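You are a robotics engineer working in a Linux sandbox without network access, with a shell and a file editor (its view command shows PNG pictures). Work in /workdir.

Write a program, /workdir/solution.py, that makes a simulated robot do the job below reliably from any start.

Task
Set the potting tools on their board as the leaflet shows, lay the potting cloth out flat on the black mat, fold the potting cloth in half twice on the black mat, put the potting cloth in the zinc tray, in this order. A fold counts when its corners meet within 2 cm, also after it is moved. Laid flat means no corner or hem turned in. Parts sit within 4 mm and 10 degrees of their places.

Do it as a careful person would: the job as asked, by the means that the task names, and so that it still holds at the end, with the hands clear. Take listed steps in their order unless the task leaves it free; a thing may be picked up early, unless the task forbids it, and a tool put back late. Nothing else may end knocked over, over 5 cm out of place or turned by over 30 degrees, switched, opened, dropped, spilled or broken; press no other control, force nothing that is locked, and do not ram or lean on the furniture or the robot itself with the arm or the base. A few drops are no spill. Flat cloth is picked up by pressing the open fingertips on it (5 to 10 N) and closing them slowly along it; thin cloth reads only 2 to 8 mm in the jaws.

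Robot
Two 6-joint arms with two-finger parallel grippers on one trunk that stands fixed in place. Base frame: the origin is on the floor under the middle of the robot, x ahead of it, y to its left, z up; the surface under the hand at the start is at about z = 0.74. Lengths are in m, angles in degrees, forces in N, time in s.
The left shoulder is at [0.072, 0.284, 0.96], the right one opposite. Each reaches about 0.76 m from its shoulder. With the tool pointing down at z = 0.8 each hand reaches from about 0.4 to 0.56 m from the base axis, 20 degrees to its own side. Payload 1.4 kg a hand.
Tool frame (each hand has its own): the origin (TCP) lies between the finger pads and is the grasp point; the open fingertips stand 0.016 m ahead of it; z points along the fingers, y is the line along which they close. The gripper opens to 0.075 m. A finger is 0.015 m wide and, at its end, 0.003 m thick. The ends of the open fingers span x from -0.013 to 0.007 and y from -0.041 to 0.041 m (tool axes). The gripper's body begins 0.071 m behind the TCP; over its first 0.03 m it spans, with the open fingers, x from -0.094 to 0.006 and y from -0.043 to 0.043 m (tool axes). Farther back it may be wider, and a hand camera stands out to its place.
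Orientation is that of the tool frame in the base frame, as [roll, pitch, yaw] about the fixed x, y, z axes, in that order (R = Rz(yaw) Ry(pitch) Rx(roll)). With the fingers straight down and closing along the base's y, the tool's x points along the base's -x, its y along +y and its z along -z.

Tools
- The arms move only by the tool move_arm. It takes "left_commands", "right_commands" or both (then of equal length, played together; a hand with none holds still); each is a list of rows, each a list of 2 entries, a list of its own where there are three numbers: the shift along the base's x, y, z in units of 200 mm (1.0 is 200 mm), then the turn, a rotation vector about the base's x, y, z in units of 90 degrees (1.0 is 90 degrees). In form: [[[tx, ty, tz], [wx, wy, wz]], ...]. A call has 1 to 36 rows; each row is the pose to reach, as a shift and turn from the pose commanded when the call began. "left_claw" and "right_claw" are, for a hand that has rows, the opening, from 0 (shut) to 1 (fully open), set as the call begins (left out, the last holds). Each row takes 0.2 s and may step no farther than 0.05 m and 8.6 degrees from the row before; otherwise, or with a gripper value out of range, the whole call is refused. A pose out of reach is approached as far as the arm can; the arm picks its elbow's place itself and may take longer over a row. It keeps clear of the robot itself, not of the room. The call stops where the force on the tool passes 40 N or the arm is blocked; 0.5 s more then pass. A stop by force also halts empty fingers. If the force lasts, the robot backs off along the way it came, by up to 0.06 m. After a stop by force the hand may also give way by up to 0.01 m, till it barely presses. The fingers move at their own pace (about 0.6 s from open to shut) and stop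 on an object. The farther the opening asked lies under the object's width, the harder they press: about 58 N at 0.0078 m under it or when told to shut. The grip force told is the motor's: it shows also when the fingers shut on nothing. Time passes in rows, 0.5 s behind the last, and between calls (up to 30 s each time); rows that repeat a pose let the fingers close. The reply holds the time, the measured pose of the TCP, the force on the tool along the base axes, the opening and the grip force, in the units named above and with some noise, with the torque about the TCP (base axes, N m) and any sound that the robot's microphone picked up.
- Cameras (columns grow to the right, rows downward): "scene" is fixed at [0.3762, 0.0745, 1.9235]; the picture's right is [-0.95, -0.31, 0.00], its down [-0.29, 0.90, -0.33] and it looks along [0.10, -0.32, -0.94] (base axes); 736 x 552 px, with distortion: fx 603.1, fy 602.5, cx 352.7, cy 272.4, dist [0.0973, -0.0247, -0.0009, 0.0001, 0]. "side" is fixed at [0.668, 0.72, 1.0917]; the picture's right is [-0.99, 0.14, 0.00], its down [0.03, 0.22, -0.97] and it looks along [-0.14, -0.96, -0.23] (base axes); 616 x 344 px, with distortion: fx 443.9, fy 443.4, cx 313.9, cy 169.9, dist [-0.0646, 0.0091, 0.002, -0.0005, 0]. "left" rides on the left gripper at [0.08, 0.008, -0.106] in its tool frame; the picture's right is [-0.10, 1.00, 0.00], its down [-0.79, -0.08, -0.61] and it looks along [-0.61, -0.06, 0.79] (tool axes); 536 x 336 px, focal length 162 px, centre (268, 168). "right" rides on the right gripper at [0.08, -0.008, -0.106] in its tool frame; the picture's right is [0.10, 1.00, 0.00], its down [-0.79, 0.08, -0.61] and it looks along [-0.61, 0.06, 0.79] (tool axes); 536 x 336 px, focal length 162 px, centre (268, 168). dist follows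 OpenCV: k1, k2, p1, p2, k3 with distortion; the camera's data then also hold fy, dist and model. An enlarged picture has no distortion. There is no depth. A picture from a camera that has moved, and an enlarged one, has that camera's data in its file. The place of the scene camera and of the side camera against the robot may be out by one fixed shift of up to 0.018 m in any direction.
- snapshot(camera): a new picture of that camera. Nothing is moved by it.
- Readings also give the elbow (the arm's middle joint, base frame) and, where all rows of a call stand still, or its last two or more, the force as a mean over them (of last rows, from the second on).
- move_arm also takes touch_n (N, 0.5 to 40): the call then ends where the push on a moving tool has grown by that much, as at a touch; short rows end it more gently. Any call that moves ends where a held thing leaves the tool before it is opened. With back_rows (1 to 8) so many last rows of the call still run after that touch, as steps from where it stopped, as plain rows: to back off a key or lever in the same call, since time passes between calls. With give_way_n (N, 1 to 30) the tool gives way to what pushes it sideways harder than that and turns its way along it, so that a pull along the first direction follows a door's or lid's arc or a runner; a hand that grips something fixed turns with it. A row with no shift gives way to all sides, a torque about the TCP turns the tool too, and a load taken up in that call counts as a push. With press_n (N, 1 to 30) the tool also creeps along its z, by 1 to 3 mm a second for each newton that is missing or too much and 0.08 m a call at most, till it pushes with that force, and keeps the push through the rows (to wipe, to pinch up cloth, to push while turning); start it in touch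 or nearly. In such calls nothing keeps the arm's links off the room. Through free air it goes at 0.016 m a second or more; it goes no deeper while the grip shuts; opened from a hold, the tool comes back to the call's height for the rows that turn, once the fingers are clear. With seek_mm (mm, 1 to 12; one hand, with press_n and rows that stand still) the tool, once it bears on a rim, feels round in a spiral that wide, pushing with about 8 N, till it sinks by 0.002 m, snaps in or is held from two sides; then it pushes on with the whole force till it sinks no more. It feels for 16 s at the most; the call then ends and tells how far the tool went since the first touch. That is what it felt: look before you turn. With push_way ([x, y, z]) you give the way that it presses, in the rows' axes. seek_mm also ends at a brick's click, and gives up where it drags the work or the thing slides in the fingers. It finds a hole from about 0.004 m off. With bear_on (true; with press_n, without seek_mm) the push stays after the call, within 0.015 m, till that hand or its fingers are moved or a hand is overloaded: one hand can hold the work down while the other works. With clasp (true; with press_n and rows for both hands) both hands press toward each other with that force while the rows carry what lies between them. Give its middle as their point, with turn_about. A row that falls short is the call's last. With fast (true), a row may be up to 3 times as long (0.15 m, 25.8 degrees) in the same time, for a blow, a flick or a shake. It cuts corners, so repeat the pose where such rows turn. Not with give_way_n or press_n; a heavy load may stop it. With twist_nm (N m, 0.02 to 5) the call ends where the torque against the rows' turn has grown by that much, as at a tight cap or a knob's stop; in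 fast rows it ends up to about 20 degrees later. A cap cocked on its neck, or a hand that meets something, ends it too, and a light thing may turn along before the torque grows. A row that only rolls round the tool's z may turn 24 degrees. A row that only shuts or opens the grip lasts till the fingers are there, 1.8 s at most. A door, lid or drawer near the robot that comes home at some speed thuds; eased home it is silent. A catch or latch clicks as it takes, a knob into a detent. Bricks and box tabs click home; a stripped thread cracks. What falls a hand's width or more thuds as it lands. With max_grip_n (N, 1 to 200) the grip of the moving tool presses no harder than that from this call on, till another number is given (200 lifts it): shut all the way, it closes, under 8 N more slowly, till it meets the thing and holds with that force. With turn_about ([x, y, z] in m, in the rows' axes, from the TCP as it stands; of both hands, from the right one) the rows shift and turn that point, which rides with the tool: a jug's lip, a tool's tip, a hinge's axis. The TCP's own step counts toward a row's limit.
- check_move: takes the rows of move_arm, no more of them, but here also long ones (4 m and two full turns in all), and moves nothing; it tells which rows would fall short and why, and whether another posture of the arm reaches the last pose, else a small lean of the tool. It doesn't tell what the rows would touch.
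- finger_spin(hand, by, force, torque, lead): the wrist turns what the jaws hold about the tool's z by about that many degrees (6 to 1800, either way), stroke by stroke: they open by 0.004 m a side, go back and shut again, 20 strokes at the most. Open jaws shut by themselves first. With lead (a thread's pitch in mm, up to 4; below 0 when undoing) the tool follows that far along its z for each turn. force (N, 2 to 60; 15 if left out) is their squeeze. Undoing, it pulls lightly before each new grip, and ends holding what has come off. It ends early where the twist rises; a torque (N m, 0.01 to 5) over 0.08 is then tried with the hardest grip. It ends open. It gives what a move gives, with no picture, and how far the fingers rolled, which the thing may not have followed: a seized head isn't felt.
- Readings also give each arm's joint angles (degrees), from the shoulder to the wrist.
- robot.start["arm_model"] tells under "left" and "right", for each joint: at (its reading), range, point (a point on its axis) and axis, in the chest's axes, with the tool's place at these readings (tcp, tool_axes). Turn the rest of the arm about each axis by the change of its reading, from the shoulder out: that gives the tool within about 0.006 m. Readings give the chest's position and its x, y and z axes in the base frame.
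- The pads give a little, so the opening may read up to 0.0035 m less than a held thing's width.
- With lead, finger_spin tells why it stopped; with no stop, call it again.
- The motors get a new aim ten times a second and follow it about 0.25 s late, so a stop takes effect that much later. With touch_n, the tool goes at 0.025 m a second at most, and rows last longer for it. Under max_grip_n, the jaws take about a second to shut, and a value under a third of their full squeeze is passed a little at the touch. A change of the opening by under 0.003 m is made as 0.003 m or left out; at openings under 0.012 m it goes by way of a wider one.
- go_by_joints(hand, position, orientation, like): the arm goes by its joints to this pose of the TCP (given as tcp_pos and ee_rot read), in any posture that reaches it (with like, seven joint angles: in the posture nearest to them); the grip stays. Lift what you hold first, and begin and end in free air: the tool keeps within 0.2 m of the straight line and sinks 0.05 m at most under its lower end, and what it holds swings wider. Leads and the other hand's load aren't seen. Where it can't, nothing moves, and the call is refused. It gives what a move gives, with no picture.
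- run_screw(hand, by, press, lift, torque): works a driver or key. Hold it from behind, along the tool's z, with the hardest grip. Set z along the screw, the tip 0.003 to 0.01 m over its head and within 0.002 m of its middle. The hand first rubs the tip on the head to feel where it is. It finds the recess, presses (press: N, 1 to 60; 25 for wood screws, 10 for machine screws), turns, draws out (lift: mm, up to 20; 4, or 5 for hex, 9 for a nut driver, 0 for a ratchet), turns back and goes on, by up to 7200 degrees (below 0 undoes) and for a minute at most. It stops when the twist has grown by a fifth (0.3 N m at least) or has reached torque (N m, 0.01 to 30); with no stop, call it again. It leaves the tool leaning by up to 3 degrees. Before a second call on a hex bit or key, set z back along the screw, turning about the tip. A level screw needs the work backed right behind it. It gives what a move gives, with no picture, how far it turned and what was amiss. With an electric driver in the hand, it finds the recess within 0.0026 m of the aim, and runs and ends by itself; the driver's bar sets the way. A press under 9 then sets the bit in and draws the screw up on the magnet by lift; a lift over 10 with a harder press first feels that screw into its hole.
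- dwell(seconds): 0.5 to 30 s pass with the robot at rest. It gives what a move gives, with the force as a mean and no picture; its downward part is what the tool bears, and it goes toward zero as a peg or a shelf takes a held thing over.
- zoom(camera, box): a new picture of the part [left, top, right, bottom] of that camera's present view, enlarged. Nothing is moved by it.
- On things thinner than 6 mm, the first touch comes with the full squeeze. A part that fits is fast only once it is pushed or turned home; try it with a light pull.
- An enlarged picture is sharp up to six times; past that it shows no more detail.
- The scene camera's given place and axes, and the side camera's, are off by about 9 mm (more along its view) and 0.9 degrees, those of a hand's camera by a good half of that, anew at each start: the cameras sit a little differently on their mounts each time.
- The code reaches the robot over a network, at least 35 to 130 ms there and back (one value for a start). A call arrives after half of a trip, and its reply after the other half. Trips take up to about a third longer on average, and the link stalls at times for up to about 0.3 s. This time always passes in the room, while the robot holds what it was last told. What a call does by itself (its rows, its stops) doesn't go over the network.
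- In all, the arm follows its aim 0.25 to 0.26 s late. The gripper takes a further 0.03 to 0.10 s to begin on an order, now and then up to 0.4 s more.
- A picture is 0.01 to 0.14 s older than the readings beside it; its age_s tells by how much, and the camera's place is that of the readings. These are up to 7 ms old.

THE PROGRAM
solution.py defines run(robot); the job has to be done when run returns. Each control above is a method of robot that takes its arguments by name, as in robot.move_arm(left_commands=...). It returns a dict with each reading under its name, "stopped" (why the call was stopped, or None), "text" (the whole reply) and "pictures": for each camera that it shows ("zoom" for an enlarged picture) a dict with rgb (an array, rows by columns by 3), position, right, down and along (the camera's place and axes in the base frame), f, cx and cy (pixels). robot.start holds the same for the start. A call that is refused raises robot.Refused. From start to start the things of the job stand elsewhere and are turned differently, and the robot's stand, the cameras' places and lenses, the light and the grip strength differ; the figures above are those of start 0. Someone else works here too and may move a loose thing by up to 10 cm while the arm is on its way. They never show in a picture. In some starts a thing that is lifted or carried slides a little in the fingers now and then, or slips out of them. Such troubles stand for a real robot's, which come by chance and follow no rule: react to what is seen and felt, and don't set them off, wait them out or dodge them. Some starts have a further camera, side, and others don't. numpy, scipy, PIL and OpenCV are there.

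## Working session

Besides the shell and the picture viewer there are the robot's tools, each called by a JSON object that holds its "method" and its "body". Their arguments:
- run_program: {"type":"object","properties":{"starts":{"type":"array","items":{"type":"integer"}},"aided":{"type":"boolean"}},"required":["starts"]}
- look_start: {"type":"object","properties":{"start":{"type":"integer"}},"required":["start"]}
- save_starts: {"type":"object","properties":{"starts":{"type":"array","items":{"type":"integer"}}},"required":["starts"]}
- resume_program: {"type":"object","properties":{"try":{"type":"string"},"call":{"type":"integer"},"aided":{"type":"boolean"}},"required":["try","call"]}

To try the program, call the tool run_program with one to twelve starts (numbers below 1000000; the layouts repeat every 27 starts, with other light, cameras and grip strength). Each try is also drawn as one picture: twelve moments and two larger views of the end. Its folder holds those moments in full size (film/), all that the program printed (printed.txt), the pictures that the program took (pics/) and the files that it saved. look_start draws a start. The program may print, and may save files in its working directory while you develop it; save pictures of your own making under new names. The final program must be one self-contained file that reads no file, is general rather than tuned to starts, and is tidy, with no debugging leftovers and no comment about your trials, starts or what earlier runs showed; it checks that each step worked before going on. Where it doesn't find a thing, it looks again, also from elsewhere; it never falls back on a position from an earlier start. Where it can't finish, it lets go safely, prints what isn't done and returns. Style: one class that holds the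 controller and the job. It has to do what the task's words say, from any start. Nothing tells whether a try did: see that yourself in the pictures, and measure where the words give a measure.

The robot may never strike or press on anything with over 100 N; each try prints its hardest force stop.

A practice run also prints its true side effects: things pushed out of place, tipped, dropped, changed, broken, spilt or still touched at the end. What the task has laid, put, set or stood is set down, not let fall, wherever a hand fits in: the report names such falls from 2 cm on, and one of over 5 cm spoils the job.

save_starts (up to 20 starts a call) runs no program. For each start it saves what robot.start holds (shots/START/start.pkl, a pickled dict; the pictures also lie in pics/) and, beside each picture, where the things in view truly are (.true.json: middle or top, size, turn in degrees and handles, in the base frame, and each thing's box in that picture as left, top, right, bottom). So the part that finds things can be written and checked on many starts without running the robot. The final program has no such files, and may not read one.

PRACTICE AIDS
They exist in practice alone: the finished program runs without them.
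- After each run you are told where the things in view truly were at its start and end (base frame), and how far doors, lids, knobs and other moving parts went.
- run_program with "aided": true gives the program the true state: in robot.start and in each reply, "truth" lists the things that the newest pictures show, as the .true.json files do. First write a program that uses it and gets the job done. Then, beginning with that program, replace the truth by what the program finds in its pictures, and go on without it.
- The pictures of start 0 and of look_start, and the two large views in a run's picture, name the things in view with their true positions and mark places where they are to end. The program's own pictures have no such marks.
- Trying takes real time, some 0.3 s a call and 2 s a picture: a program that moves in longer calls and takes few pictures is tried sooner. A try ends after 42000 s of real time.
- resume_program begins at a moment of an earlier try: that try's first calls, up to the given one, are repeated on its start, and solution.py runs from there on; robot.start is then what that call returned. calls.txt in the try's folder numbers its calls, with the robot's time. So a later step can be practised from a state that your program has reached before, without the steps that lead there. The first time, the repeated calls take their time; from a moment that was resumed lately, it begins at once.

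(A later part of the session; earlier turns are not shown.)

```bash
cd /workdir && cat src/e_cloth_vision.py && sed -n 1,230p src/p_cloth.py
```

```text
# ---------------------------------------------------------------- seeing the cloth

CLOTH_SIDE = 0.376
STRIPE_PERIOD, STRIPE_WIDTH, STRIPE_INSETS = 0.047, 0.003, (0.005, 0.027)
PLAN_STEP = 0.001
PINCH_GAP, FOLD_GAP, STROKE_GAP, HEM_INSET = 0.045, 0.06, 0.02, 0.014
FLAT_FLAW, STROKE_LAG = 0.007, 0.004
FOLD_DRAG, RIDGE = 0.03, 0.025


def across(v):
    """The level vector a quarter turn to the left."""
    v = np.asarray(v, float)
    return np.stack([-v[..., 1], v[..., 0]], -1)


def map_value(ground, layer, points):
    i = np.clip(np.round((np.asarray(points)[..., :2] - ground.origin) / 0.01).astype(int), 0, len(layer) - 1)
    return layer[i[..., 0], i[..., 1]]


def plan_points(middle, half):
    ticks = np.arange(-half, half, PLAN_STEP)
    return np.stack(np.meshgrid(middle[0] + ticks, middle[1] + ticks), -1)


def plan_sample(view, layer, points):
    return sample(layer, (np.asarray(points)[..., :2] - view.origin) / PLAN_STEP)


def cloth_view(origin, tones, unknown, near=None):
    """The cloth in a plan of colour tones: its mask, its outline (anticlockwise, every 2 mm) and its stripes."""
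    smooth = cv2.GaussianBlur(tones, (0, 0), 1.0)
    warm = (smooth[..., 0] - smooth[..., 1] > 0.17) & (smooth[..., 0] > 0.035) & (smooth[..., 0] < 0.6) & ~unknown
    warm = cv2.morphologyEx(warm.astype(np.uint8), cv2.MORPH_OPEN, np.ones((5, 5), np.uint8))
    contours = cv2.findContours(cv2.morphologyEx(warm, cv2.MORPH_CLOSE, np.ones((3, 3), np.uint8)), cv2.RETR_EXTERNAL,
                                cv2.CHAIN_APPROX_NONE)[0]
    contours = [c for c in contours if cv2.contourArea(c) > 0.002 / PLAN_STEP ** 2]
    if not contours:
        return None
    contour = max(contours, key=lambda c: cv2.contourArea(c) if near is None
                  else cv2.pointPolygonTest(c, ((near - origin) / PLAN_STEP).tolist(), True))
    mask = cv2.fillPoly(np.zeros_like(warm), [contour], 1).astype(np.float32)
    line = ndimage.gaussian_filter1d(contour[:, 0].astype(float), 1.5, axis=0, mode="wrap")
    line = line if cv2.contourArea(contour, True) > 0 else line[::-1]
    run = np.r_[0, np.cumsum(np.linalg.norm(np.diff(line, axis=0, append=line[:1]), axis=1))]
    outline = np.stack([np.interp(np.arange(0, run[-1], 2.0), run[:-1], c, period=run[-1]) for c in line.T], 1)
    view = NS(origin=np.asarray(origin), mask=mask, red=smooth[..., 0].copy(), bright=smooth[..., 2].copy(),
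              outline=origin + outline * PLAN_STEP, share=float(mask.sum()) * (PLAN_STEP / CLOTH_SIDE) ** 2,
              middle=origin + np.argwhere(mask).mean(0)[::-1] * PLAN_STEP,
              depth=cv2.distanceTransform(mask.astype(np.uint8), cv2.DIST_L2, 5) * PLAN_STEP,
              unknown=cv2.dilate(unknown.astype(np.float32), np.ones((9, 9), np.uint8)))
    view.corners = outline_corners(view)
    return view


def stripe_match(view, tip, sides, size=0.046):
    """How well the stripes by a corner run as they do at one of the cloth's own corners, and that corner's insets."""
    ticks = np.arange(0.003, size, 0.0015)
    grid = tip + ticks[:, None, None] * sides[0] + ticks[None, :, None] * sides[1]
    inside = plan_sample(view, view.depth, grid) > 0.002
    if inside.mean() < 0.5:
        return 0.0, (0, 0)
    red = plan_sample(view, view.red, grid)[inside]
    red = unit(np.minimum(red, np.percentile(red, 92)) - np.minimum(red, np.percentile(red, 92)).mean())
    phases = np.add.outer(STRIPE_INSETS, np.linspace(-0.004, 0.004, 5)).ravel()
    off = (ticks - phases[:, None] + STRIPE_PERIOD / 2) % STRIPE_PERIOD - STRIPE_PERIOD / 2
    stripes = np.exp(-0.5 * (off / STRIPE_WIDTH) ** 2)
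    models = np.maximum(stripes[:, None, :, None], stripes[None, :, None, :])[:, :, inside]
    models = models - models.mean(2, keepdims=True)
    scores = models @ red / (np.linalg.norm(models, axis=2) + 1e-9)
    i, j = np.unravel_index(scores.argmax(), scores.shape)
    return float(scores[i, j]), (int(i >= 5), int(j >= 5))


def outline_corners(view):
    """The points of the outline that stick out, each rated as a corner of the cloth's own (0 to 1)."""
    P = view.outline
    ahead, behind = (np.roll(P, -s * 15, 0) - np.roll(P, -s * 2, 0) for s in (1, -1))
    opening = np.arctan2((across(ahead) * behind).sum(1), (ahead * behind).sum(1)) % (2 * math.pi)
    chord = np.linalg.norm(np.roll(P, -10, 0) - np.roll(P, 10, 0), axis=1) + (opening > 2.5)
    corners = []
    for i in np.flatnonzero((chord == ndimage.minimum_filter1d(chord, 17, mode="wrap")) & (opening < 2.4)):
        lines, bend = [], 0.0
        for s in (1, -1):
            arc = P[(i + s * np.arange(3, 20)) % len(P)]
            _, spread, axes = np.linalg.svd(arc - arc.mean(0))
            lines.append((arc.mean(0), axes[0] * np.sign(axes[0] @ (arc[-1] - arc[0]))))
            bend = max(bend, spread[1] / math.sqrt(len(arc)))
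        (a, u), (b, v) = lines
        angle = math.atan2(across(u) @ v, u @ v) % (2 * math.pi)
        tip = a + u * (across(v) @ (b - a)) / (across(v) @ u) if 0.5 < angle < 2.5 else P[i]
        blunt = float(np.linalg.norm(P - tip, axis=1).min())
        tip = tip if blunt < 0.008 else P[i]
        stripes, insets = stripe_match(view, tip, (u, v)) if 0.9 < angle < 2.2 else (0.0, (0, 0))
        own = (np.clip((stripes - 0.3) / 0.35, 0, 1) * np.clip(1.5 - abs(angle - math.pi / 2) / 0.4, 0, 1)
               * np.clip(1.6 - blunt / 0.006, 0, 1) * np.clip(1.6 - bend / 0.002, 0.2, 1))
        if not plan_sample(view, view.unknown, P[None, i:i + 1])[0, 0]:
            corners.append(NS(tip=tip, sides=(u, v), angle=angle, insets=insets, own=float(own), index=i, stripes=stripes, blunt=blunt, bend=bend))
    return corners


def grip_by_corner(view, corner, along, gap, play=0.5):
    """The place next to a corner where both fingertips, closing about along a heading, stand on the cloth."""
    places = corner.tip + box_grid((0, 0), (0.07, 0.07), 0.002)[:, :2]
    best = None
    for off in np.linspace(-play, play, 5):
        u = direction(along + off)
        prints = np.array([a * (gap / 2 + 0.0015) * u + b * across(u) for a in (-1, 1) for b in (-0.006, 0.006)])
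        margin = plan_sample(view, view.depth, places[:, None] + prints).min(1)
        cost = np.linalg.norm(places - corner.tip, axis=1) + 20 * np.maximum(0.005 - margin, 0) + 0.025 * abs(off)
        if best is None or cost.min() < best.cost:
            best = NS(point=places[cost.argmin()], along=along + off, cost=float(cost.min()))
    return best


def hem_between(view, a, b):
    """Whether the outline runs nearly straight from one corner to the other."""
    count, u = len(view.outline), unit(b.tip - a.tip)
    for start, end in ((a.index, b.index), (b.index, a.index)):
        arc = view.outline[(start + np.arange((end - start) % count + 1)) % count]
        if np.abs((arc - a.tip) @ across(u)).max() < 0.03:
            return True
    return False


def hem_corners(view):
    """Where the lines along the four sides of a roughly oblong outline meet, anticlockwise."""
    P = view.outline
    corners = cv2.boxPoints(cv2.minAreaRect((P * 1000).astype(np.float32))) / 1000.0
    corners = corners[np.argsort([heading(c - view.middle) for c in corners])]
    for scale in (0.02, 0.012, 0.007, 0.004, 0.003):
        lines = []
        for a, b in zip(corners, np.roll(corners, -1, 0)):
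            u = unit(b - a)
            along, inward = (P - a) @ u, (P - a) @ across(u)
            weight = (np.abs(along - norm(b - a) / 2) < norm(b - a) / 2 - 0.008) / (1 + (inward / scale) ** 2) + 1e-9
            slope, offset = np.polyfit(along, inward, 1, w=weight)
            lines.append((a + offset * across(u), u + slope * across(u)))
        corners = np.array([a + u * (across(v) @ (b - a)) / (across(v) @ u) for (a, u), (b, v) in zip(lines[-1:] + lines, lines)])
    return corners


def squareness(view):
    """The corners of an outspread cloth, how much is missing at each, and how much each side and diagonal is short."""
    corners = hem_corners(view)
    for corner in view.corners:
        k = np.linalg.norm(corners - corner.tip, axis=1).argmin()
        if corner.own > 0.5 and norm(corners[k] - corner.tip) < 0.02:
            corners[k] = corner.tip
    sides = np.roll(corners, -1, 0) - corners
    tree = cKDTree(view.outline)
    marks = corners[:, None] + np.linspace(0.1, 0.9, 25)[:, None] * sides[:, None]
    notches = (tree.query(marks)[0] * (plan_sample(view, view.mask, marks) < 0.5)).max(1)
    found = NS(corners=corners, middle=corners.mean(0), missing=tree.query(corners)[0], notches=notches,
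               short=CLOTH_SIDE - np.linalg.norm(sides, axis=1),
               slack=CLOTH_SIDE * math.sqrt(2) - np.linalg.norm(np.roll(corners, 2, 0) - corners, axis=1))
    found.flaw = max(found.missing.max(), notches.max(), np.abs(found.short).max(), 0.7 * found.slack.max(), 0.25 * (0.995 - view.share))
    return found


def inset_point(view, point, inward, inset):
    """The place this far inside the cloth's edge, on the line through a point near that edge."""
    line = point + np.outer(np.arange(-0.03, 0.03, 0.0005), inward)
    return line[(plan_sample(view, view.mask, line[None])[0] > 0.5).argmax()] + inset * inward

    # ------------------------------------------------------------ handling the cloth

    def zoom_on(self, name, points):
        """An enlarged picture that holds these points."""
        if name in HANDS:
            whole = NS(T=self.where(name) @ true_mount(name, self.errors[name]), **HAND_LENS)
        else:
            whole = moved_camera(self.scene, self.scene_pose)
        pixels, size = project(whole, points).reshape(-1, 2), 2 * whole.c + 1 if name in HANDS else whole.rgb.shape[1::-1]
        return self.picture(name, [*np.clip(pixels.min(0), 0, np.subtract(size, 30)), *np.clip(pixels.max(0), 30, size)])

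    def look_at_cloth(self, name="scene", near=None, half=0.36):
        """The cloth as a camera shows it round the mat or round a place, or None."""
        grid = lift_to(plan_points(self.mat[:2, 3] if near is None else near, half), MAT_Z + 0.002)
        cam = self.zoom_on(name, grid[::len(grid) - 1, ::len(grid) - 1].reshape(-1, 3))
        hidden = cam.covered.astype(np.uint8)
        paint_hull(hidden, cam, apply(self.board, box_corners([0, 0, -0.01], [*BOARD_HALF + 0.003, 0.011])))
        for part in [s for parts in self.item_solids().values() for s in parts]:
            paint_hull(hidden, cam, apply(part.T, box_corners([0, 0, 0], part.half + part.radius * np.array([1, 1, 0]))))
        pixels = project(cam, grid)
        tones, unknown = sample(cam.tones, pixels), (sample(hidden, pixels) > 0) | ~in_view(cam, pixels)
        unknown[[0, -1]] = unknown[:, [0, -1]] = True
        unknown |= apply(inverse(self.table_frame()), grid)[..., 0] < -MAT_HALF[0] - 0.012
        on_mat = (np.abs(apply(inverse(self.mat), grid)[..., :2]) < MAT_HALF).all(2)
        bare = on_mat & ~unknown & (tones[..., 0] - tones[..., 1] < 0.13)
        if bare.sum() > 2000:
            tones[..., :2] -= np.median(tones[bare], 0)[:2] - 0.02
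        view = cloth_view(grid[0, 0, :2], tones, unknown, near)
        if view: view.rgb = sample(cam.rgb, pixels); view.tones = tones; view.unk = unknown  # DEV
        return view

    def pinch_options(self, hand, point, along, gap, play=0.2, moves=(), height=MAT_Z):
        """Tool poses that set both fingertips on the mat, closing about along a heading, and can go on by these moves; and their costs."""
        options = [(off, hand_axes(along + off + side, lean)) for off in np.unique([-play, 0, play])
                   for side in (-math.pi / 2, math.pi / 2) for lean in np.radians(np.arange(-28, 41, 4))]
        T = tip_poses(np.array([R for _, R in options]), lift_to(point, height))
        slack, room = self.pose_quality(hand, T, gap, skip=("table", OTHER[hand]))
        for move in [pose(p=0.05 * UP), *moves]:
            slack = np.minimum(slack, self.angles_for(hand, move @ T)[1])
        return T, (3 * np.abs([off for off, _ in options]) + 4 * (1 + T[:, 2, 2]) + 4 * np.maximum(0.25 - slack, 0)
                   + 60 * np.maximum(0.025 - room, 0) + 50 * ((slack < 0.03) | (room < 0.006)))

    def pinch_pose(self, hand, point, along, gap, play=0.2):
        T, cost = self.pinch_options(hand, point, along, gap, play)
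        return T[cost.argmin()], float(cost.min())

    def pinch_pair(self, points, along, gap, moves=()):
        """Poses for both hands to pinch at their points side by side, and their cost."""
        (A, a), (B, b) = (self.pinch_options(h, points[h], along, gap, 0.0, moves) for h in HANDS)
        i, k = np.nonzero(a[:, None] + b < 50)
        if not len(i):
            return None, math.inf
        apart = np.min([self.arms_apart({"left": move @ A[i], "right": move @ B[k]}, gap) for move in [np.eye(4), *moves]], 0)
        cost = a[i] + b[k] + 60 * np.maximum(0.025 - apart, 0) + 50 * (apart < 0.006)
        return {"left": A[i[cost.argmin()]], "right": B[k[cost.argmin()]]}, float(cost.min())

    def work_jaws(self, hands, gap, rows=1, **options):
        """Sets the opening while the arms keep their aim."""
        call = {}
        for h in hands:
            call[h + "_commands"], call[h + "_claw"] = [[[0, 0, 0], [0, 0, 0]]] * rows, min(1.0, gap / FULL_GAP)
        self.reading = self.robot.move_arm(**call, **options)
        for h in hands:
            self.aim_lost[h] = bool(self.aim_lost[h] or self.reading["stopped"] or "press_n" in options)

    def push(self, hands, force):
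        """Options of a move that keep the fingertips pressed straight down."""
        return {"press_n": force, "push_way": unit(sum(unit(give(h, self.motor_angles(h))[1]) for h in hands)).tolist()}

    def touch_down(self, poses, gap, force, within=0.01):
        """Sets the open fingertips of one or both hands on the cloth, this near their places along the closing line, and presses."""
        aims = dict(poses)
        for _ in range(3):
            self.follow({h: [shifted(T, 0.014 * UP)] for h, T in aims.items()}, 0.03)
            for h, T in aims.items():
                self.settle(h, shifted(T, 0.014 * UP), 0.0015, 2)
            self.follow({h: [shifted(T, 0.001 * UP)] for h, T in aims.items()}, 0.008, free=False, still=1)
            misses = {h: (self.tip(h) - apply(poses[h], FINGERTIP)) * [1, 1, 0] for h in aims}
            aims = {h: shifted(T, -0.7 * misses[h]) for h, T in aims.items() if abs(misses[h] @ T[:3, 1]) > within}
            if not aims:
                break
            log('   again', {h: np.round(misses[h] * 1e3, 1) for h in aims})  # DEV
        self.trail = [{h: self.tip(h) for h in poses}]  # DEV
        angles = {h: self.angles_for(h, shifted(self.where(h), np.clip(T[2, 3] - 0.001 - self.where(h)[2, 3], -0.004, 0) * UP))[0] for h, T in poses.items()}
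        self.play({h: [q + force * give(h, q)[0]] for h, q in angles.items()})
        self.work_jaws(poses, gap, 2, **self.push(poses, force))
        self.trail.append({h: self.tip(h) for h in poses})  # DEV

    def pinch(self, poses, gap, lift=0.025, within=0.01):
        """Presses the open fingertips on the cloth and shuts them slowly; tells whether they hold cloth."""
        self.touch_down(poses, gap, 7, within)
        for grip in (6, 25):
            self.work_jaws(poses, 0, max_grip_n=grip, **self.push(poses, 7))
        self.trail.append({h: self.tip(h) for h in poses})  # DEV
        self.follow({h: [shifted(self.where(h), lift * UP)] for h in poses}, 0.015)
        for h, T in poses.items(): log('   pinch', h, 'lean', round(np.degrees(np.arccos(-T[2, 2]))), self.gap(h), np.round((np.array([t[h] for t in self.trail]) - apply(T, FINGERTIP)) * 1e3).astype(int).tolist())  # DEV
        return all(map(self.holds_cloth, poses))

    def stroke(self, hand, T, by, gap, force=3):
        """Presses the fingertips on the cloth and draws it along the mat."""
        self.travel(hand, shifted(T, 0.05 * UP), gap, still=0)
        self.touch_down({hand: T}, gap, force)
        start, by = self.where(hand), lift_to(by, 0.0)
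        self.aim[hand] = self.motor_angles(hand)
        self.play({hand: self.line(hand, shifted(start, by + STROKE_LAG * unit(by)), 0.01)}, **self.push([hand], force))
        self.trail.append({hand: self.tip(hand)})  # DEV
        self.follow({hand: [shifted(self.where(hand), 0.05 * UP)]}, 0.02, still=0)
        log('   stroke', hand, np.round(by * 1e3), np.round((np.array([t[hand] for t in self.trail]) - apply(T, FINGERTIP)) * 1e3).astype(int).tolist())  # DEV

    def holds_cloth(self, hand):
        return 0.001 < self.gap(hand) < 0.03

    def cloth_shift(self, hand, view, point):
        """How far the cloth round a point lies from where a view showed it, as a hand's camera sees it; None if it is not that cloth."""
        near = self.look_at_cloth(hand, point, 0.06)
        if near is None:
            return None
        known = (near.unknown == 0).astype(np.float32)
        wider = plan_sample(view, view.red, plan_points(point, 0.075))
        scores = np.nan_to_num(cv2.matchTemplate(wider, near.red, cv2.TM_CCOEFF_NORMED, mask=known), posinf=0, neginf=0)
        scores = cv2.resize(scores, None, fx=4, fy=4, interpolation=cv2.INTER_CUBIC)
        shift = 0.015 - ((np.array(cv2.minMaxLoc(scores)[3]) + 0.5) / 4 - 0.5) * PLAN_STEP
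        log('   shift', hand, np.round(shift * 1e3, 1), '%.2f' % scores.max(), 'known %.2f' % known.mean()); dev_near(self, near, view, point)  # DEV
        return shift if scores.max() > 0.6 and np.abs(shift).max() < 0.013 else None

    def let_go(self, hands, gap=0.04):
        self.work_jaws(hands, gap)
        self.follow({h: [shifted(self.where(h), 0.07 * UP)] for h in hands}, 0.025, still=0)

    def stretch(self, longest):
        """Draws the hands apart until the cloth between them is taut; gives the length that it has between them."""
        poses = {h: self.where(h) for h in HANDS}
        span = self.tip("left") - self.tip("right")
        wanted = reached = norm(span)
        while wanted < longest and wanted - reached < 0.02 and all(map(self.holds_cloth, HANDS)):
            wanted += 0.03
            self.follow({h: [shifted(poses[h], SIDE[h] * unit(span) * (wanted - norm(span)) / 2)] for h in HANDS}, 0.02, free=False)
            reached = norm(self.tip("left") - self.tip("right"))
        log('   stretch %.3f -> %.3f %.3f' % (norm(span), wanted, reached), self.gap('left'), self.gap('right'))  # DEV
        return reached - 0.6 * (wanted - reached)

    # ------------------------------------------------------------ laying the cloth down

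    def ground_costs(self):
        """A map of how unfit each place round the mat is for the cloth, and one of the room that a hand has there."""
        grid = box_grid(self.mat[:2, 3], (0.6, 0.6), 0.01, MAT_Z + 0.008)
        parts = self.furniture()
        tall = [s for group in self.item_solids().values() for s in group if s.half[2] > 0.015]

        def away(solids, z=0.0):
            return np.min([distance_to(s, grid + z * UP) for s in solids] + [np.ones(len(grid))], 0)

        def within(distance, margin):
            return np.clip(1 - distance / margin, 0, 1)

        off_mat, tray = distance_to(solid(self.mat, (*MAT_HALF, 0.1)), grid), [solid(self.tray, (*TRAY_HALF, TRAY_RIM))]
        platform = away([solid(pose(p=PLATFORM[0]), PLATFORM[1] + [0, 0, 0.1])])
        front = apply(inverse(self.table_frame()), grid)[:, 0] + MAT_HALF[0] + 0.012
        cost = (np.clip(off_mat / 0.015 + 0.5, 0, 1) + 8 * np.maximum(off_mat, 0) + 6 * within(away(tray), 0.015)
                + 15 * within(away(parts["board"]), 0.02) + 15 * within(away(tall), 0.06) + 6 * within(platform, 0.02)
                + 6 * within(away(parts["leaflet"], 0.03), 0.02) + 4 * within(front, 0.01))
        room = np.min([away(tray + parts["board"]), away(tall) - 0.03, platform - 0.02, front + 0.01], 0)
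        return NS(origin=grid[0, :2], cost=cost.reshape(121, 121), room=room.reshape(121, 121))

    def lay_options(self, hands, span, outline, drag):
        """Places to lay the cloth, best first. The hands end a span apart; outline(s) is the cloth's half width s behind them."""
        ground = self.ground_costs()

        behind, widths = np.array(outline).T
        s = np.linspace(behind[0], behind[-1], 13)
        shape = np.array([(-b, w * k) for b, w in zip(s, np.interp(s, behind, widths)) for k in np.linspace(-1, 1, 13)])
        trail = shape[-13:] - [drag, 0]
        middles = box_grid(self.mat[:2, 3], (0.15, 0.15), 0.01)[:, :2]
        options = []
        for way in heading(self.mat[:, 0]) + np.radians(np.arange(0, 360, 10)):
            m = direction(way)
            axes, fronts = np.array([m, across(m)]), middles + m * behind[-1] / 2
            common = (map_value(ground, ground.cost, fronts[:, None] + shape @ axes).mean(1)
                      + 0.04 * map_value(ground, ground.cost, fronts[:, None] + trail @ axes).mean(1)
                      + 0.1 * np.linalg.norm(middles - self.mat[:2, 3], axis=1))
            for side in (1, -1) if len(hands) == 2 else (0,):
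                if side * m[0] < -0.2:
                    continue
                cost, ends = common + 0.1 * (1 - side * m[0]) * abs(side), {}
                for h in hands:
                    ends[h] = fronts + side * SIDE[h] * across(m) * span / 2
                    last, first = (np.linalg.norm(p - SHOULDER[h][:2], axis=1) for p in (ends[h], ends[h] - m * behind[-1]))
                    cost = cost + (4 * np.maximum(last - 0.63, 0) + 20 * np.maximum(last - 0.68, 0) + 6 * np.maximum(0.2 - last, 0)
                                   + 3 * np.maximum(first - 0.63, 0) + 20 * np.maximum(first - 0.72, 0) + 6 * np.maximum(0.19 - first, 0)
                                   + 12 * np.maximum(0.03 - map_value(ground, ground.room, ends[h]), 0))
                k = cost.argmin()
                options.append(NS(cost=float(cost[k]), way=m, side=side, ends={h: ends[h][k] for h in hands}))
        return sorted(options, key=lambda o: o.cost)

    def lay_route(self, end, way, length, drag, ground=MAT_Z):
        """Where a hand goes to trail hanging cloth of this length onto the ground and to end at a place."""
        steps = [(-length - drag - 0.015, length + 0.035), (-length - drag, length - 0.02), (-length + 0.02, length - 0.04),
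                 (-0.025, 0.025), (0.0, 0.005)]
        return [np.r_[end + s * way, ground + z] for s, z in steps]

    def lay_down(self, options, length, grips):
        """Takes the hanging cloth to the first place that the arms can serve and lays it there; gives that place."""
        starts = {h: self.where(h) for h in grips}
        for option, drag in [(o, d) for o in options[:4] for d in (0.07, 0.035, 0.0)] + [(o, 0.0) for o in options[4:12]]:
            routes = {h: self.lay_route(option.ends[h], option.way, length, drag) for h in grips}
            if any(distance_to(solid(pose(p=PLATFORM[0]), PLATFORM[1] + [0, 0, 1]), r[0]) < 0.025 for r in routes.values()):
                continue
            axes = {h: [turn([0, 0, heading(-option.way) - grips[h].inward]) @ grips[h].axes] * 5 for h in grips}
            plans, cost = self.plan_routes(starts, routes, axes)
            if cost < 50:
                log('   lay', 'way %.0f' % np.degrees(heading(option.way)), 'cost %.2f %.1f' % (option.cost, cost), 'drag', drag, 'len %.2f' % length, list(option.ends.values()))  # DEV
                self.follow(plans, 0.03, free=False)
                return option
        return None

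    # ------------------------------------------------------------ spreading the cloth

    def choose_grips(self, view, trailing, rng, noise):
        """The two points of the outline that are most worth holding, each with its hand."""
        def worth(c):
            out = c.tip - view.middle
            return (c.own + 0.25 * np.clip((2.0 - c.angle) / 0.5, 0, 1) + 1.5 * norm(out) + rng.normal(0, noise)
                    + (0.3 * np.clip(unit(out) @ trailing, -0.5, 0.5) if trailing is not None else 0))

        rated = [(worth(c), c) for c in view.corners]
        pairs = []
        for (worth_a, a), (worth_b, b) in itertools.permutations(rated, 2):
            span = a.tip - b.tip
            length = norm(span)
```

```bash
cd /workdir && sed -n 230,440p src/p_cloth.py; cat exp/devhead.py exp/clib.py exp/plib.py exp/p1.py vl.py
```

```text
            length = norm(span)
            score = worth_a + worth_b - 8 * max(0.2 - length, 0) - 0.35 * (1 - span[1] / length)
            if view.share > 0.35:
                score += 0.6 * (0.28 < length < 0.41 and hem_between(view, a, b)) - 1.2 * (length > 0.42)
            if span[1] > -0.3 * length and length > 0.1:
                pairs.append((score, {"left": a, "right": b}))
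        best = None
        for score, pair in sorted(pairs, key=lambda p: -p[0])[:10]:
            if best is not None and score < best[0]:
                break
            grips = {h: self.corner_grip(h, view, pair[h], pair[OTHER[h]].tip) for h in HANDS}
            score -= sum(0.15 * g.effort + 8 * max(g.cost - 0.04, 0) for g in grips.values())
            if max(g.effort for g in grips.values()) < 50 and (best is None or score > best[0]):
                if self.arms_apart({h: grips[h].pose[None] for h in HANDS}, PINCH_GAP).min() > 0.015:
                    best = (score, grips)

    def corner_grip(self, hand, view, corner, toward):
        """A pinch at a corner that closes along the hem leading toward another place."""
        other = unit(toward - corner.tip)
        along = max(corner.sides, key=lambda s: s @ other) if corner.angle > 1.1 else unit(sum(corner.sides))
        best = None
        for k, way in enumerate([along, unit(sum(corner.sides)), across(along)]):
            grip = grip_by_corner(view, corner, heading(way), PINCH_GAP, 0.0 if corner.own > 0.5 and k != 1 else 0.5)
            grip.pose, grip.effort = self.pinch_pose(hand, grip.point, grip.along, PINCH_GAP)
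            grip.effort += 1.5 * k
            best = grip if best is None or grip.effort < best.effort else best
            if best.effort < 1.5:
                break
        best.corner, best.toward, best.axes = corner, toward, best.pose[:3, :3]
        return best

    def take_corner(self, hand, grip):
        """Looks at a corner once more and pinches it; gives the grip that holds, or None."""
        for attempt in range(3):
            view = self.look_at_cloth("scene", grip.corner.tip, 0.12)
            seen = [c for c in (view.corners if view else []) if norm(c.tip - grip.corner.tip) < 0.045]
            if not seen:
                self.travel(hand, shifted(grip.pose, 0.1 * UP), PINCH_GAP)
                view = self.look_at_cloth(hand, grip.corner.tip, 0.1)
                seen = [c for c in (view.corners if view else []) if norm(c.tip - grip.corner.tip) < 0.045]
                log('   hand cam', hand, len(seen))  # DEV
            if seen:
                corner = min(seen, key=lambda c: norm(c.tip - grip.corner.tip) - 0.015 * c.own)
                again = self.corner_grip(hand, view, corner, grip.toward)
                log('   moved', hand, np.round((again.point - grip.point) * 1e3), 'own %.1f' % corner.own)  # DEV
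                grip = again if again.effort < 50 else grip
            inside = unit(sum(grip.corner.sides))
            T = shifted(grip.pose, np.r_[0.006 * attempt * inside, 0])
            self.travel(hand, shifted(T, 0.07 * UP), PINCH_GAP + 0.005 * attempt, still=0)
            if self.pinch({hand: T}, PINCH_GAP + 0.005 * attempt):
                return grip
            self.let_go([hand], PINCH_GAP)
        return None

    def single_grip(self, view, rng):
        """A pinch for one hand at some place of the outline that it can reach."""
        marks = [NS(tip=p, sides=(unit(view.middle - p),) * 2, angle=0.0, own=0.0) for p in view.outline[rng.integers(len(view.outline), size=6)]]
        grips = [(h, self.corner_grip(h, view, c, view.middle)) for c in view.corners + marks for h in HANDS]
        hand, grip = min(grips, key=lambda g: 0.15 * g[1].effort - g[1].corner.own + rng.normal(0, 0.4))
        return {hand: grip} if grip.effort < 50 else None

    def lay_from_one_hand(self, hand, grip):
        """Draws the cloth over the mat with the one hand that holds it."""
        grip.inward = heading(self.mat[:2, 3] - self.tip(hand)[:2])
        self.carry({hand: [np.r_[(self.tip(hand)[:2] + self.mat[:2, 3]) / 2, max(self.tip(hand)[2], MAT_Z + 0.25)]]})
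        return self.lay_down(self.lay_options([hand], 0.0, [(0.0, 0.03), (0.34, 0.14)], 0.07), 0.36, {hand: grip})

    def lay_from_both_hands(self, view, held):
        """Lifts the cloth, draws it taut and lays it down, if it can with the side that lay up still up."""
        span, middle = held["left"].point - held["right"].point, (held["left"].point + held["right"].point) / 2
        body = (view.middle - middle) @ across(unit(span))
        width = norm(self.tip("left") - self.tip("right"))
        first = self.lay_options(HANDS, 0.28, [(-0.01, 0.185), (0.35, 0.185)], 0.07)[0]
        line = first.ends["left"] - first.ends["right"]
        over = (first.ends["left"] + first.ends["right"]) / 2 - 0.18 * first.way
        up = {h: np.r_[self.tip(h)[:2] + 0.3 * (view.middle - middle), MAT_Z + 0.16] for h in HANDS}
        high = {h: np.r_[over + SIDE[h] * unit(line) * max(width, min(width + 0.04, 0.2)) / 2, MAT_Z + 0.41] for h in HANDS}
        swing = turn([0, 0, wrap(heading(line) - heading(span))])
        if not self.carry({h: [up[h], high[h]] for h in HANDS}, {h: [held[h].axes, swing @ held[h].axes] for h in HANDS}):
            log('   NO LIFT')  # DEV
            return None
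        width = self.stretch(0.47)
        if not all(map(self.holds_cloth, HANDS)):
            return None
        dev_hang(self)  # DEV
        length = float(np.interp(width, [0.15, 0.25, 0.33, 0.40], [0.42, 0.355, 0.35, 0.27]))
        outline = [(-0.012, max(width / 2 + 0.04, 0.15)), (length, np.interp(width, [0.32, 0.38], [0.185, 0.02]))]
        options = sorted(self.lay_options(HANDS, width, outline, 0.07), key=lambda o: o.cost + 0.6 * (o.side * body < -0.05))
        log('   flip', round(body, 3), options[0].side)  # DEV
        for side in (options[0].side, -options[0].side):
            for h in HANDS:
                held[h].inward = heading(span) + side * math.pi / 2
            laid = self.lay_down([o for o in options if o.side == side], length, held)
            if laid:
                return laid
        return None

    def put_down(self, gap=0.04):
        """Brings whatever cloth the hands still hold down to the mat, and lets go."""
        hands = [h for h in HANDS if self.gap(h) < 0.03 and np.abs(self.motor_angles(h) - PARKED).max() > 0.1]
        for _ in range(3):
            high = [h for h in hands if self.holds_cloth(h) and self.tip(h)[2] > MAT_Z + 0.03]
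            if high:
                inward = self.mat[:2, 3] - np.mean([self.tip(h)[:2] for h in high], 0)
                log('   put down', high)  # DEV
                any(self.carry({h: [np.r_[self.tip(h)[:2] + s * inward, MAT_Z + 0.015]] for h in high}, free=False) for s in (0.7, 1.0, 0.3, 0.0))
        if hands:
            self.let_go(hands, gap)

    def spread_once(self, view, grips):
        """Takes the cloth by two corners, or by one, and lays it down anew; gives the way that its free side trails."""
        held = {}
        for hand in sorted(grips, key=lambda h: -grips[h].corner.own):
            grip = self.take_corner(hand, grips[hand])
            if grip is not None:
                held[hand] = grip
                if len(held) == 1:
                    self.carry({hand: [self.tip(hand) + np.r_[0.02 * unit(grip.toward - grip.point), 0]]}, still=0)
        laid = self.lay_from_both_hands(view, held) if len(held) == 2 else None
        holding = [h for h in held if self.holds_cloth(h)]
        if len(holding) == 1 and (self.tip(holding[0])[2] > MAT_Z + 0.08 or view.share < 0.5 or len(grips) == 1):
            self.work_jaws([OTHER[holding[0]]], PINCH_GAP)
            self.park([OTHER[holding[0]]])
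            laid = self.lay_from_one_hand(holding[0], held[holding[0]])
        self.put_down()
        return laid and -laid.way

    # ------------------------------------------------------------ smoothing the cloth

    def cloth_in_sight(self):
        """The cloth as the scene camera shows it with the arms out of the way, wherever it lies on the table; or None."""
        self.park()
        self.track_furniture(self.picture("scene"))
        for middle in (None, *apply(self.table_frame(), [[0, 0.4, 0], [0, -0.4, 0]])[:, :2]):
            view = self.look_at_cloth("scene", middle)
            if view is not None and view.share > 0.08:
                return view
        return None

    def best_square(self, corners):
        """The corners of the nearest good place on the mat for the outspread cloth."""
        ground, middle = self.ground_costs(), corners.mean(0)
        yaw = heading(sum(direction(heading(c - middle) - k * math.pi / 2) for k, c in enumerate(corners)))
        middles, options = box_grid(self.mat[:2, 3], (0.08, 0.08), 0.008)[:, :2], []
        for swing in np.radians(np.arange(-44, 45, 4)):
            cost = (8 * self.footprint_costs(ground, middles, direction(yaw + swing + math.pi / 4), (CLOTH_SIDE / 2 + 0.01,) * 2)
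                    + np.linalg.norm(middles - middle, axis=1) + 0.2 * abs(swing) + 4 * np.maximum(middles[:, 0] - 0.5, 0))
            options.append((cost.min(), middles[cost.argmin()], yaw + swing))
        _, middle, yaw = min(options, key=lambda o: o[0])
        return np.array([middle + CLOTH_SIDE / math.sqrt(2) * direction(yaw + k * math.pi / 2) for k in range(4)])

    def plan_stroke(self, point, by, gap):
        """The hand and the tool pose that are best for drawing the cloth from a point by a shift, and their cost."""
        options = []
        for hand, off in itertools.product(HANDS, (0.0, 0.4, -0.4, 0.8, -0.8, 1.2, -1.2)):
            T, cost = self.pinch_options(hand, point, heading(point - SHOULDER[hand][:2]) + math.pi / 2 + off, gap, 0.0, [pose(p=lift_to(by, 0.0))])
            _, room = self.pose_quality(hand, shifted(T[cost.argmin()], lift_to(by, 0.0))[None], gap, ("table", OTHER[hand]))
            options.append((hand, T[cost.argmin()], cost.min() + 0.1 * abs(off) + norm(point - SHOULDER[hand][:2]) + 50 * (room[0] < 0.006)))
        return min(options, key=lambda o: o[2])

    def smooth(self, view):
        """Strokes the cloth outward at its corners until it lies square on the mat; gives the last view and whether it does."""
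        worn, least = np.zeros(4), []
        for _ in range(14):
            state = squareness(view)
            goal = self.best_square(state.corners)
            order = np.argsort([heading(turn(-heading(self.mat[:, 0]) * UP)[:2, :2] @ (c - state.middle)) for c in state.corners])
            astray = np.linalg.norm(goal - state.corners, axis=1).max()
            dev_smooth(self, view, state, astray)  # DEV
            least.append(min(least[-1:] + [max(state.flaw, 0.4 * astray)]))
            if least[-1] < FLAT_FLAW and max(state.flaw, 0.4 * astray) < FLAT_FLAW:
                return view, True
            if view.share < 0.8 or (len(least) > 5 and least[-1] > least[-6] - 0.002):
                break
            out = np.array([unit(c - goal.mean(0)) for c in goal])
            hidden = np.maximum(state.missing, np.maximum(state.notches, np.roll(state.notches, 1)))
            short = np.maximum(state.short, 0)
            need = (np.roll(hidden, 2) + 0.5 * hidden + 0.4 * np.maximum(state.slack, 0) + 0.3 * (short + np.roll(short, 1))
                    + 0.5 * ((goal - state.corners) * out).sum(1))
            for k in np.argsort(-(need + 0.01) * 0.45 ** worn[np.argsort(order)]):
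                by = goal[k] - state.corners[k] + out[k] * min(0.008 + 1.5 * hidden[k - 2], 0.05)
                outward = float(np.clip(by @ out[k], 0.016, 0.08))
                by = outward * out[k] + np.clip(by @ across(out[k]), -outward, outward) * across(out[k])
                point = state.corners[k] - out[k] * (0.036 + state.missing[k])
                hand, T, cost = self.plan_stroke(point, by, STROKE_GAP)
                if cost < 50:
                    self.stroke(hand, T, by, STROKE_GAP)
                    worn = 0.7 * worn + (order == k)
                    break
            view = self.cloth_in_sight()
            if view is None:
                break
        return view, view is not None and squareness(view).flaw < 1.4 * FLAT_FLAW

    def lay_flat(self):
        """Lays the cloth out until it lies flat on the mat; gives the view of it, or None."""
        rng, trailing, failed, self.heap = np.random.default_rng(int(self.reading["clock"])), None, 0, []
        for _ in range(14):
            view = self.cloth_in_sight()
            if view is not None and view.share > 0.85 and squareness(view).flaw < 0.07:
                view, flat = self.smooth(view)
                if flat:
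                    return view
            if view is None:
                continue
            grips = (failed < 3 and self.choose_grips(view, trailing, rng, 0.05 + 0.15 * failed)) or self.single_grip(view, rng)
            dev_round(self, view, grips)  # DEV
            trailing = self.spread_once(view, grips) if grips else None
            failed = (failed + 1) % 4 if trailing is None else 0
        return None


import pickle, time, glob, os
from PIL import Image
np.set_printoptions(precision=3, suppress=True, linewidth=200)
LOG = open('dev.txt', 'w')
def log(*a):
    print(*a, file=LOG); LOG.flush()
def slim(cam):
    return {k: v for k, v in vars(cam).items() if k not in ('image', 'tones', 'maps')}
def things(r):
    return {t['name']: t for t in r['truth']}
class Counted:
    def __init__(s, robot):
        s._r = robot; s.start = robot.start; s.Refused = robot.Refused; s.n = 0; s.real = {}; s.truth = {t['name']: t for t in robot.start.get('truth', [])}
    def __getattr__(s, k):
        f = getattr(s._r, k)
        def g(**a):
            s.n += 1
            t0 = time.time(); r = f(**a); key = k + ('P' if 'press_n' in a else ''); s.real[key] = s.real.get(key, 0) + time.time() - t0
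            if r.get('truth'): s.truth.update({t['name']: t for t in r['truth']})
            if r.get('stopped'): log('   [stop]', s.n, r['stopped'][:70])
            return r
        return g
def ck_key(r): return 'ck_%.1f_%.3f_%.3f' % (r['clock'], r['left_tcp_pos'][0], r['right_tcp_pos'][1])
def checkpoint(j, name=''):
    j.reading = j.robot.dwell(seconds=0.5)
    d = {k: v for k, v in vars(j).items() if k not in ('robot', 'reading', 'sightings')}
    d['_n'] = j.robot.n; d['_pos'] = (j.reading['clock'], j.reading['left_tcp_pos'], j.reading['right_tcp_pos'])
    pickle.dump(d, open('ck_%d.pkl' % j.robot.n, 'wb')); log('CHECKPOINT', name, 'call', j.robot.n, 'clock', j.reading['clock'])
def restore(robot):
    r = robot.start; best = None
    for f in sorted(glob.glob('/workdir/runs/*/ck_*.pkl'))[::-1][:400]:
        d = pickle.load(open(f, 'rb')); c, l, rr = d['_pos']
        e = abs(c - r['clock']) * .01 + norm(np.subtract(l, r['left_tcp_pos'])) + norm(np.subtract(rr, r['right_tcp_pos']))
        if best is None or e < best[0]: best = (e, d, f)
        if e < 3e-4: break
    log('restored', best[2], best[0])
    j = PottingJob.__new__(PottingJob); vars(j).update(best[1]); j.robot = Counted(robot); j.robot.n = j._n; j.reading = r
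    j.aim_lost=dict.fromkeys(HANDS,True);vars(j).setdefault('decoys',[])
    if j.band['left'].ndim==1: j.band={h:np.tile(FRICTION_BAND,(2,1)) for h in HANDS}
    return j
def ortho_view(cam, T, half, res):
    xs = np.arange(-half, half, res) + res / 2
    X, Y = np.meshgrid(xs, xs[::-1]); return sample(cam.rgb, project(cam, apply(T, np.stack([X, Y, 0 * X], -1))))
def box_round(cam, P, margin=8):
    u = project(cam, P); lo = u.min(0) - margin; hi = u.max(0) + margin; h, w = cam.rgb.shape[:2]
    return [max(0, lo[0]), max(0, lo[1]), min(w, hi[0]), min(h, hi[1])]
FRAMES = []
def frame(im, label=''):
    im = np.ascontiguousarray(im); cv2.putText(im, str(label), (4, 16), 0, .55, (255, 255, 0), 1)
    Image.fromarray(im).save('f_%03d.png' % len(FRAMES)); FRAMES.append(label)
def draw_view(v,truth=None):
    im=np.ascontiguousarray(v.rgb[::-1]);H=im.shape[0]
    def px(p): q=(np.asarray(p)[:2]-v.origin)/PLAN_STEP;return int(q[0]),int(H-1-q[1])
    for c in v.corners:
        col=(0,255,0) if c.own>.5 else (255,128,0) if c.own>.1 else (0,128,255)
        for s in c.sides: cv2.line(im,px(c.tip),px(c.tip+.02*s),col,1)
    if truth is not None:
        for k,p in enumerate(truth): cv2.putText(im,str(k),px(p),0,.5,(0,255,255))
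    for p in getattr(v,'marks',[]): cv2.circle(im,px(p),3,(255,0,255),-1)
    return im[60:-60,60:-60]
def true_corners(j): return np.array(j.robot.truth['potting cloth']['own_corners'])
def top(j,label=''):
    if not hasattr(j,'backdrop'): j.backdrop=None
    v=j.look_at_cloth();t=j.robot.truth['potting cloth'];C=true_corners(j)
    frame(draw_view(v,C),'%s %.2f %.2f'%(label,t['lies_open'],v.share))
    log(label,'corners',np.round(C*1e3).astype(int).tolist(),t['lies_open'],t['top_z'],'t %.0f'%j.reading['clock'],'n',j.robot.n)
    return v,C
def side(j,label='',name='side',box=None):
    frame(j.picture(name,box).rgb,label)
    log(label,'corners',np.round(true_corners(j)*1e3).astype(int).tolist(),'tips',j.tip('left'),j.tip('right'),j.gap('left'),j.gap('right'))
def side_zoom(j,label,p,half=.08):
    c=camera_of(j.robot.snapshot(camera='side')['pictures']['side']);side(j,label,'side',box_round(c,box_corners(p,half),0))
def hem_pinch(j,h,tip,u,n,gap=.035,inset=.006,end=.009):
    for k in range(3):
        p=tip+u*(gap/2+end)+n*(inset+.003*k)
        T,c=j.pinch_pose(h,p,heading(u),gap,.1);ok=j.pinch(h,T,gap)
        log(h,'pinch cost %.1f'%c,'lean',round(np.degrees(np.arccos(-T[2,2]))),ok,j.gap(h),(j.pressed-apply(T,FINGERTIP))*1e3,(j.shut-apply(T,FINGERTIP))*1e3,(j.tip(h)-j.shut)*1e3)
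        frame(j.picture(h,[188,90,348,190]).rgb,'lift')
        if ok: return True
        j.work_jaws([h],gap)
def dev_hang(j):
    j.robot.snapshot(camera='left');log('   hang',np.round(true_corners(j)*1e3).astype(int).tolist(),j.tip('left'),j.tip('right'))
def dev_end(j): pass
def tray_things(j):
    T=j.robot.truth;d={}
    for n,t in T.items():
        if 'size' in t and any(k in n for k in ('bottle','blower','tub','spool')): d[n]=[solid(pose(p=t['centre']),(0,0,t['size'][2]/2),t['size'][0]/2)]
        elif 'mini' in n: d[n]=[solid(flat_pose(*t['centre'],math.radians(t['yaw'])),np.array(t['size'])/2)]
    return d
def keep_view(j,v,k):
    pickle.dump(dict(origin=v.origin,tones=v.tones.astype(np.float16),unk=v.unk,rgb=v.rgb,truth=j.robot.truth['potting cloth']),open('v_%s.pkl'%k,'wb'))
def times(j): log('real',{k:round(v) for k,v in j.robot.real.items()},'cpu %.0f'%time.process_time())
def near_view(j,p,label,half=.07):
    v=j.look_at_cloth('scene',np.asarray(p)[:2],half);frame(cv2.resize(v.rgb[::-1],None,fx=2,fy=2),label);return v
def nearest_hand(j,p,along,gap):
    o={h:j.pinch_pose(h,p[:2],along,gap) for h in HANDS};h=min(o,key=lambda h:o[h][1]+norm(p[:2]-SHOULDER[h][:2]));return h,o[h][0],o[h][1]
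def misfit(j):
    C=true_corners(j);d={(a,b):round(norm(C[a]-C[b])*1e3) for a,b in itertools.combinations(range(4),2)};return {k:v for k,v in d.items() if v<90}
def sidepic(j,label,p,half=.2):
    if 'side' in j.gains:
        c=camera_of(j.robot.snapshot(camera='side')['pictures']['side']);frame(cv2.resize(j.picture('side',box_round(c,box_corners(p,half),0)).rgb,None,fx=.8,fy=.8),label)
def crease_fold(j,pts,along,L,ends,way,gap=.035,drag=.04,swing=0):
    axes={}
    for h,p in pts.items():
        T,c=j.pinch_pose(h,p,along,gap,.05);log(h,'cost',c);j.travel(h,shifted(T,.06*UP),gap,still=0)
        ok=j.pinch(h,T,gap);axes[h]=T[:3,:3]
        if not ok: return
    j.carry({h:[np.r_[p,MAT_Z+L+.035]] for h,p in pts.items()},free=False)
    mid=np.r_[np.mean(list(pts.values()),0),MAT_Z+L/2];sidepic(j,'hang',mid);dev_hang(j)
    R=turn([0,0,swing])
    log('lay',j.carry({h:j.lay_route(ends[h],way,L,drag) for h in pts},{h:[R@axes[h]]*5 for h in pts},free=False));sidepic(j,'laid',mid);dev_hang(j)
    j.let_go(list(pts),gap);j.park();v,C=top(j,'fold');log(misfit(j));sidepic(j,'free',mid)
    return v,C
import traceback
VIEWS=[]
def tcloth(j): return j.robot.truth.get('potting cloth') if hasattr(j.robot,'truth') else None
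def keepv(j,v,tag,**more):
    k='%03d_%s'%(len(VIEWS),tag);VIEWS.append(k)
    pickle.dump(dict(origin=v.origin,tones=v.tones.astype(np.float16),unk=np.packbits(v.unk),rgb=cv2.imencode('.png',v.rgb)[1],truth=tcloth(j),mat=j.mat,tmat=getattr(j.robot,'truth',{}).get('black mat'),scene=j.scene_pose,**more),open('v_%s.pkl'%k,'wb'));return k
def tshort(j):
    t=tcloth(j)
    if not t: return ''
    C=np.array(t['own_corners']);return 'open %.2f tshort %s z %s'%(t['lies_open'],np.round(376-np.linalg.norm(C-np.roll(C,1,0),axis=1)*1e3).astype(int).tolist(),np.round(C[:,2]*1e3-742).astype(int).tolist())
def dev_smooth(j,v,s,astray):
    log('SMOOTH',keepv(j,v,'smooth'),'share %.3f flaw %.0f astray %.0f'%(v.share,s.flaw*1e3,astray*1e3),*[np.round(x*1e3).astype(int).tolist() for x in (s.missing,s.notches,s.short,s.slack[:2])],tshort(j),'t %.0f'%j.reading['clock'])
def dev_round(j,v,g):
    log('ROUND',keepv(j,v,'round',marks=[x.point for x in (g or {}).values()]),'share %.2f'%v.share,g and {h:'%.1f'%x.corner.own for h,x in g.items()},tshort(j),'t %.0f n %d'%(j.reading['clock'],j.robot.n))
def dev_near(j,near,view,point): keepv(j,near,'near',point=point)
def dev_hang(j): pass
def dev_laid(j):
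    j.robot.snapshot(camera='left');log('   laid',pairs(j))
def pairs(j):
    t=tcloth(j)
    if not t: return ''
    C=np.array(t['own_corners']);return {'%d%d'%(a,b):np.round((C[b]-C[a])*1e3).astype(int).tolist() for a,b in itertools.combinations(range(4),2) if norm(C[a]-C[b])<.12}
def dev_follow(j,plans):
    h=list(plans)[0];P=plans[h];k=int(np.argmax([T[2,3] for T in P]))+1
    j.follow({h:P[:k]},.03,free=False);sidepic(j,'hang',j.tip(h)-.1*UP,.16);dev_laid(j);j.follow({h:P[k:]},.03,free=False);dev_laid(j)
def folded_view(j,tag,near=None):
    j.park();j.track_furniture(j.picture('scene'));v=j.look_at_cloth('scene',near);w=j.look_at_cloth('scene',v.middle,.24 if v.share>.35 else .16)
    log('FOLD',keepv(j,w,tag),'share %.3f'%w.share,pairs(j),'top',tcloth(j)['top_z'],'t %.0f n %d'%(j.reading['clock'],j.robot.n));return w
def offset(j): return j.mat[:2,3]-np.array(j.robot.truth['black mat']['top'][:2]) if 'black mat' in j.robot.truth else np.zeros(2)
def tpose(j,n):
    t=j.robot.truth.get(n);return t and (np.round(np.array(t['centre'][:2])*1e3).tolist(),t['yaw'])
def guarded(f,*a):
    try: return f(*a)
    except Exception: log('CRASH',traceback.format_exc()[-900:])
def layer_test(j,v,way):
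    # stroke the top layer along way and see how the corners' misfit changes
    for d,force in ((.012,3),):
        h,T,c=j.plan_stroke(v.middle,d*way,.06)
        if c<50: j.stroke(h,T,d*way,.06,force);log('   way',np.round(way,2));v=folded_view(j,'stroked')
    return v
def stage_items(j):
    j.park(); j.survey(); m=j.calibrate(); log('calib %.1f'%m.max())
    j.review();log('BOARD',tpose(j,'tool board'));j.clear_board();log('BOARD',tpose(j,'tool board'),'intr %.3f'%j.intrusion(j.board,BOARD_HALF),j.strayed('board'))
    log('TOOLS',j.set_tools(),'t %.0f'%j.reading['clock'])
    for it in KIT: log('END',it.name,dev_seat(j,it))
    log('TRAY',tpose(j,'zinc tray'));j.clear_tray();log('TRAY',tpose(j,'zinc tray'),'intr %.3f'%j.intrusion(j.tray,TRAY_HALF),j.strayed('tray'));checkpoint(j,'items');times(j)
def stage_folds(j,v):
    for k in range(2):
        p=j.fold_first(v)
        if p: break
        v,ok=j.smooth(j.cloth_in_sight())
    if not p: return
    v=folded_view(j,'fold1');j.way1=p.way;checkpoint(j,'fold1')
    C=true_corners(j)[:,:2];a=np.argsort(np.linalg.norm(C-C[0],axis=1));Z=true_corners(j)[:,2]
    s=np.mean([(C[x]-C[y])@p.way*np.sign(Z[x]-Z[y]+1e-6) for x,y in ((a[0],a[1]),(a[2],a[3]))]);log('   top-bottom along way %.1f'%(s*1e3))
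    v=layer_test(j,v,p.way*(-1 if s>0 else 1))
    for k in range(2):
        p=j.fold_second(v);v=folded_view(j,'fold2')
        if p: break
    if not p: return
    checkpoint(j,'fold2');sidepic(j,'pack',np.r_[v.middle,MAT_Z],.12)
    for k,(goal,z,cross) in enumerate(((j.tray,TRAY_Z,False),(j.mat,MAT_Z,True),(j.tray,TRAY_Z,False))):
        tip=true_corners(j)[:,:2].mean(0)+offset(j);apex=2*v.middle-tip if k<2 else tip
        j.carry_packet(v,apex,goal,z,cross);v=folded_view(j,'carried',goal[:2,3])
def stage_end(j):
    log('RETURN',j.return_furniture(),tpose(j,'tool board'),tpose(j,'zinc tray'))
    j.park();j.picture('scene');log('END',[dev_seat(j,it)[5:] for it in KIT]);times(j)
def run(robot):
    j=PottingJob(Counted(robot));j.keep=0
    guarded(stage_items,j)
    v=guarded(j.lay_flat);checkpoint(j,'flat');times(j)
    if v: guarded(stage_folds,j,v)
    guarded(stage_end,j)
# montage of new-format v_ files: vv.py cols size files...
exec(open('dev.py').read())
import sys,pickle
from PIL import Image
def vload(f):
    d=pickle.load(open(f,'rb'));rgb=cv2.imdecode(d['rgb'],1);n=rgb.shape[0]
    unk=np.unpackbits(d['unk'])[:n*n].reshape(n,n)>0
    V=cloth_view(d['origin'],d['tones'].astype(np.float32),unk,d['origin']+n*PLAN_STEP/2)
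    if V is None: V=NS(origin=d['origin'],share=0)
    V.rgb=rgb;V.d=d;V.tones=d['tones'].astype(np.float32);V.off=d['mat'][:2,3]-np.array(d['tmat']['top'][:2]) if d['tmat'] else np.zeros(2)
    V.C=np.array(d['truth']['own_corners']) if d['truth'] else None
    return V
def job(ck):
    d=pickle.load(open(ck,'rb'));j=PottingJob.__new__(PottingJob);vars(j).update(d);j.reading={}
    for h in HANDS:
        T=tool_pose(h,PARKED);j.reading.update({h+'_tcp_pos':T[:3,3].tolist(),h+'_ee_rot':Rotation.from_matrix(T[:3,:3]).as_euler('xyz',degrees=True).tolist(),h+'_finger_gap':.06})
    return j
def log(*a): print(*a)
```

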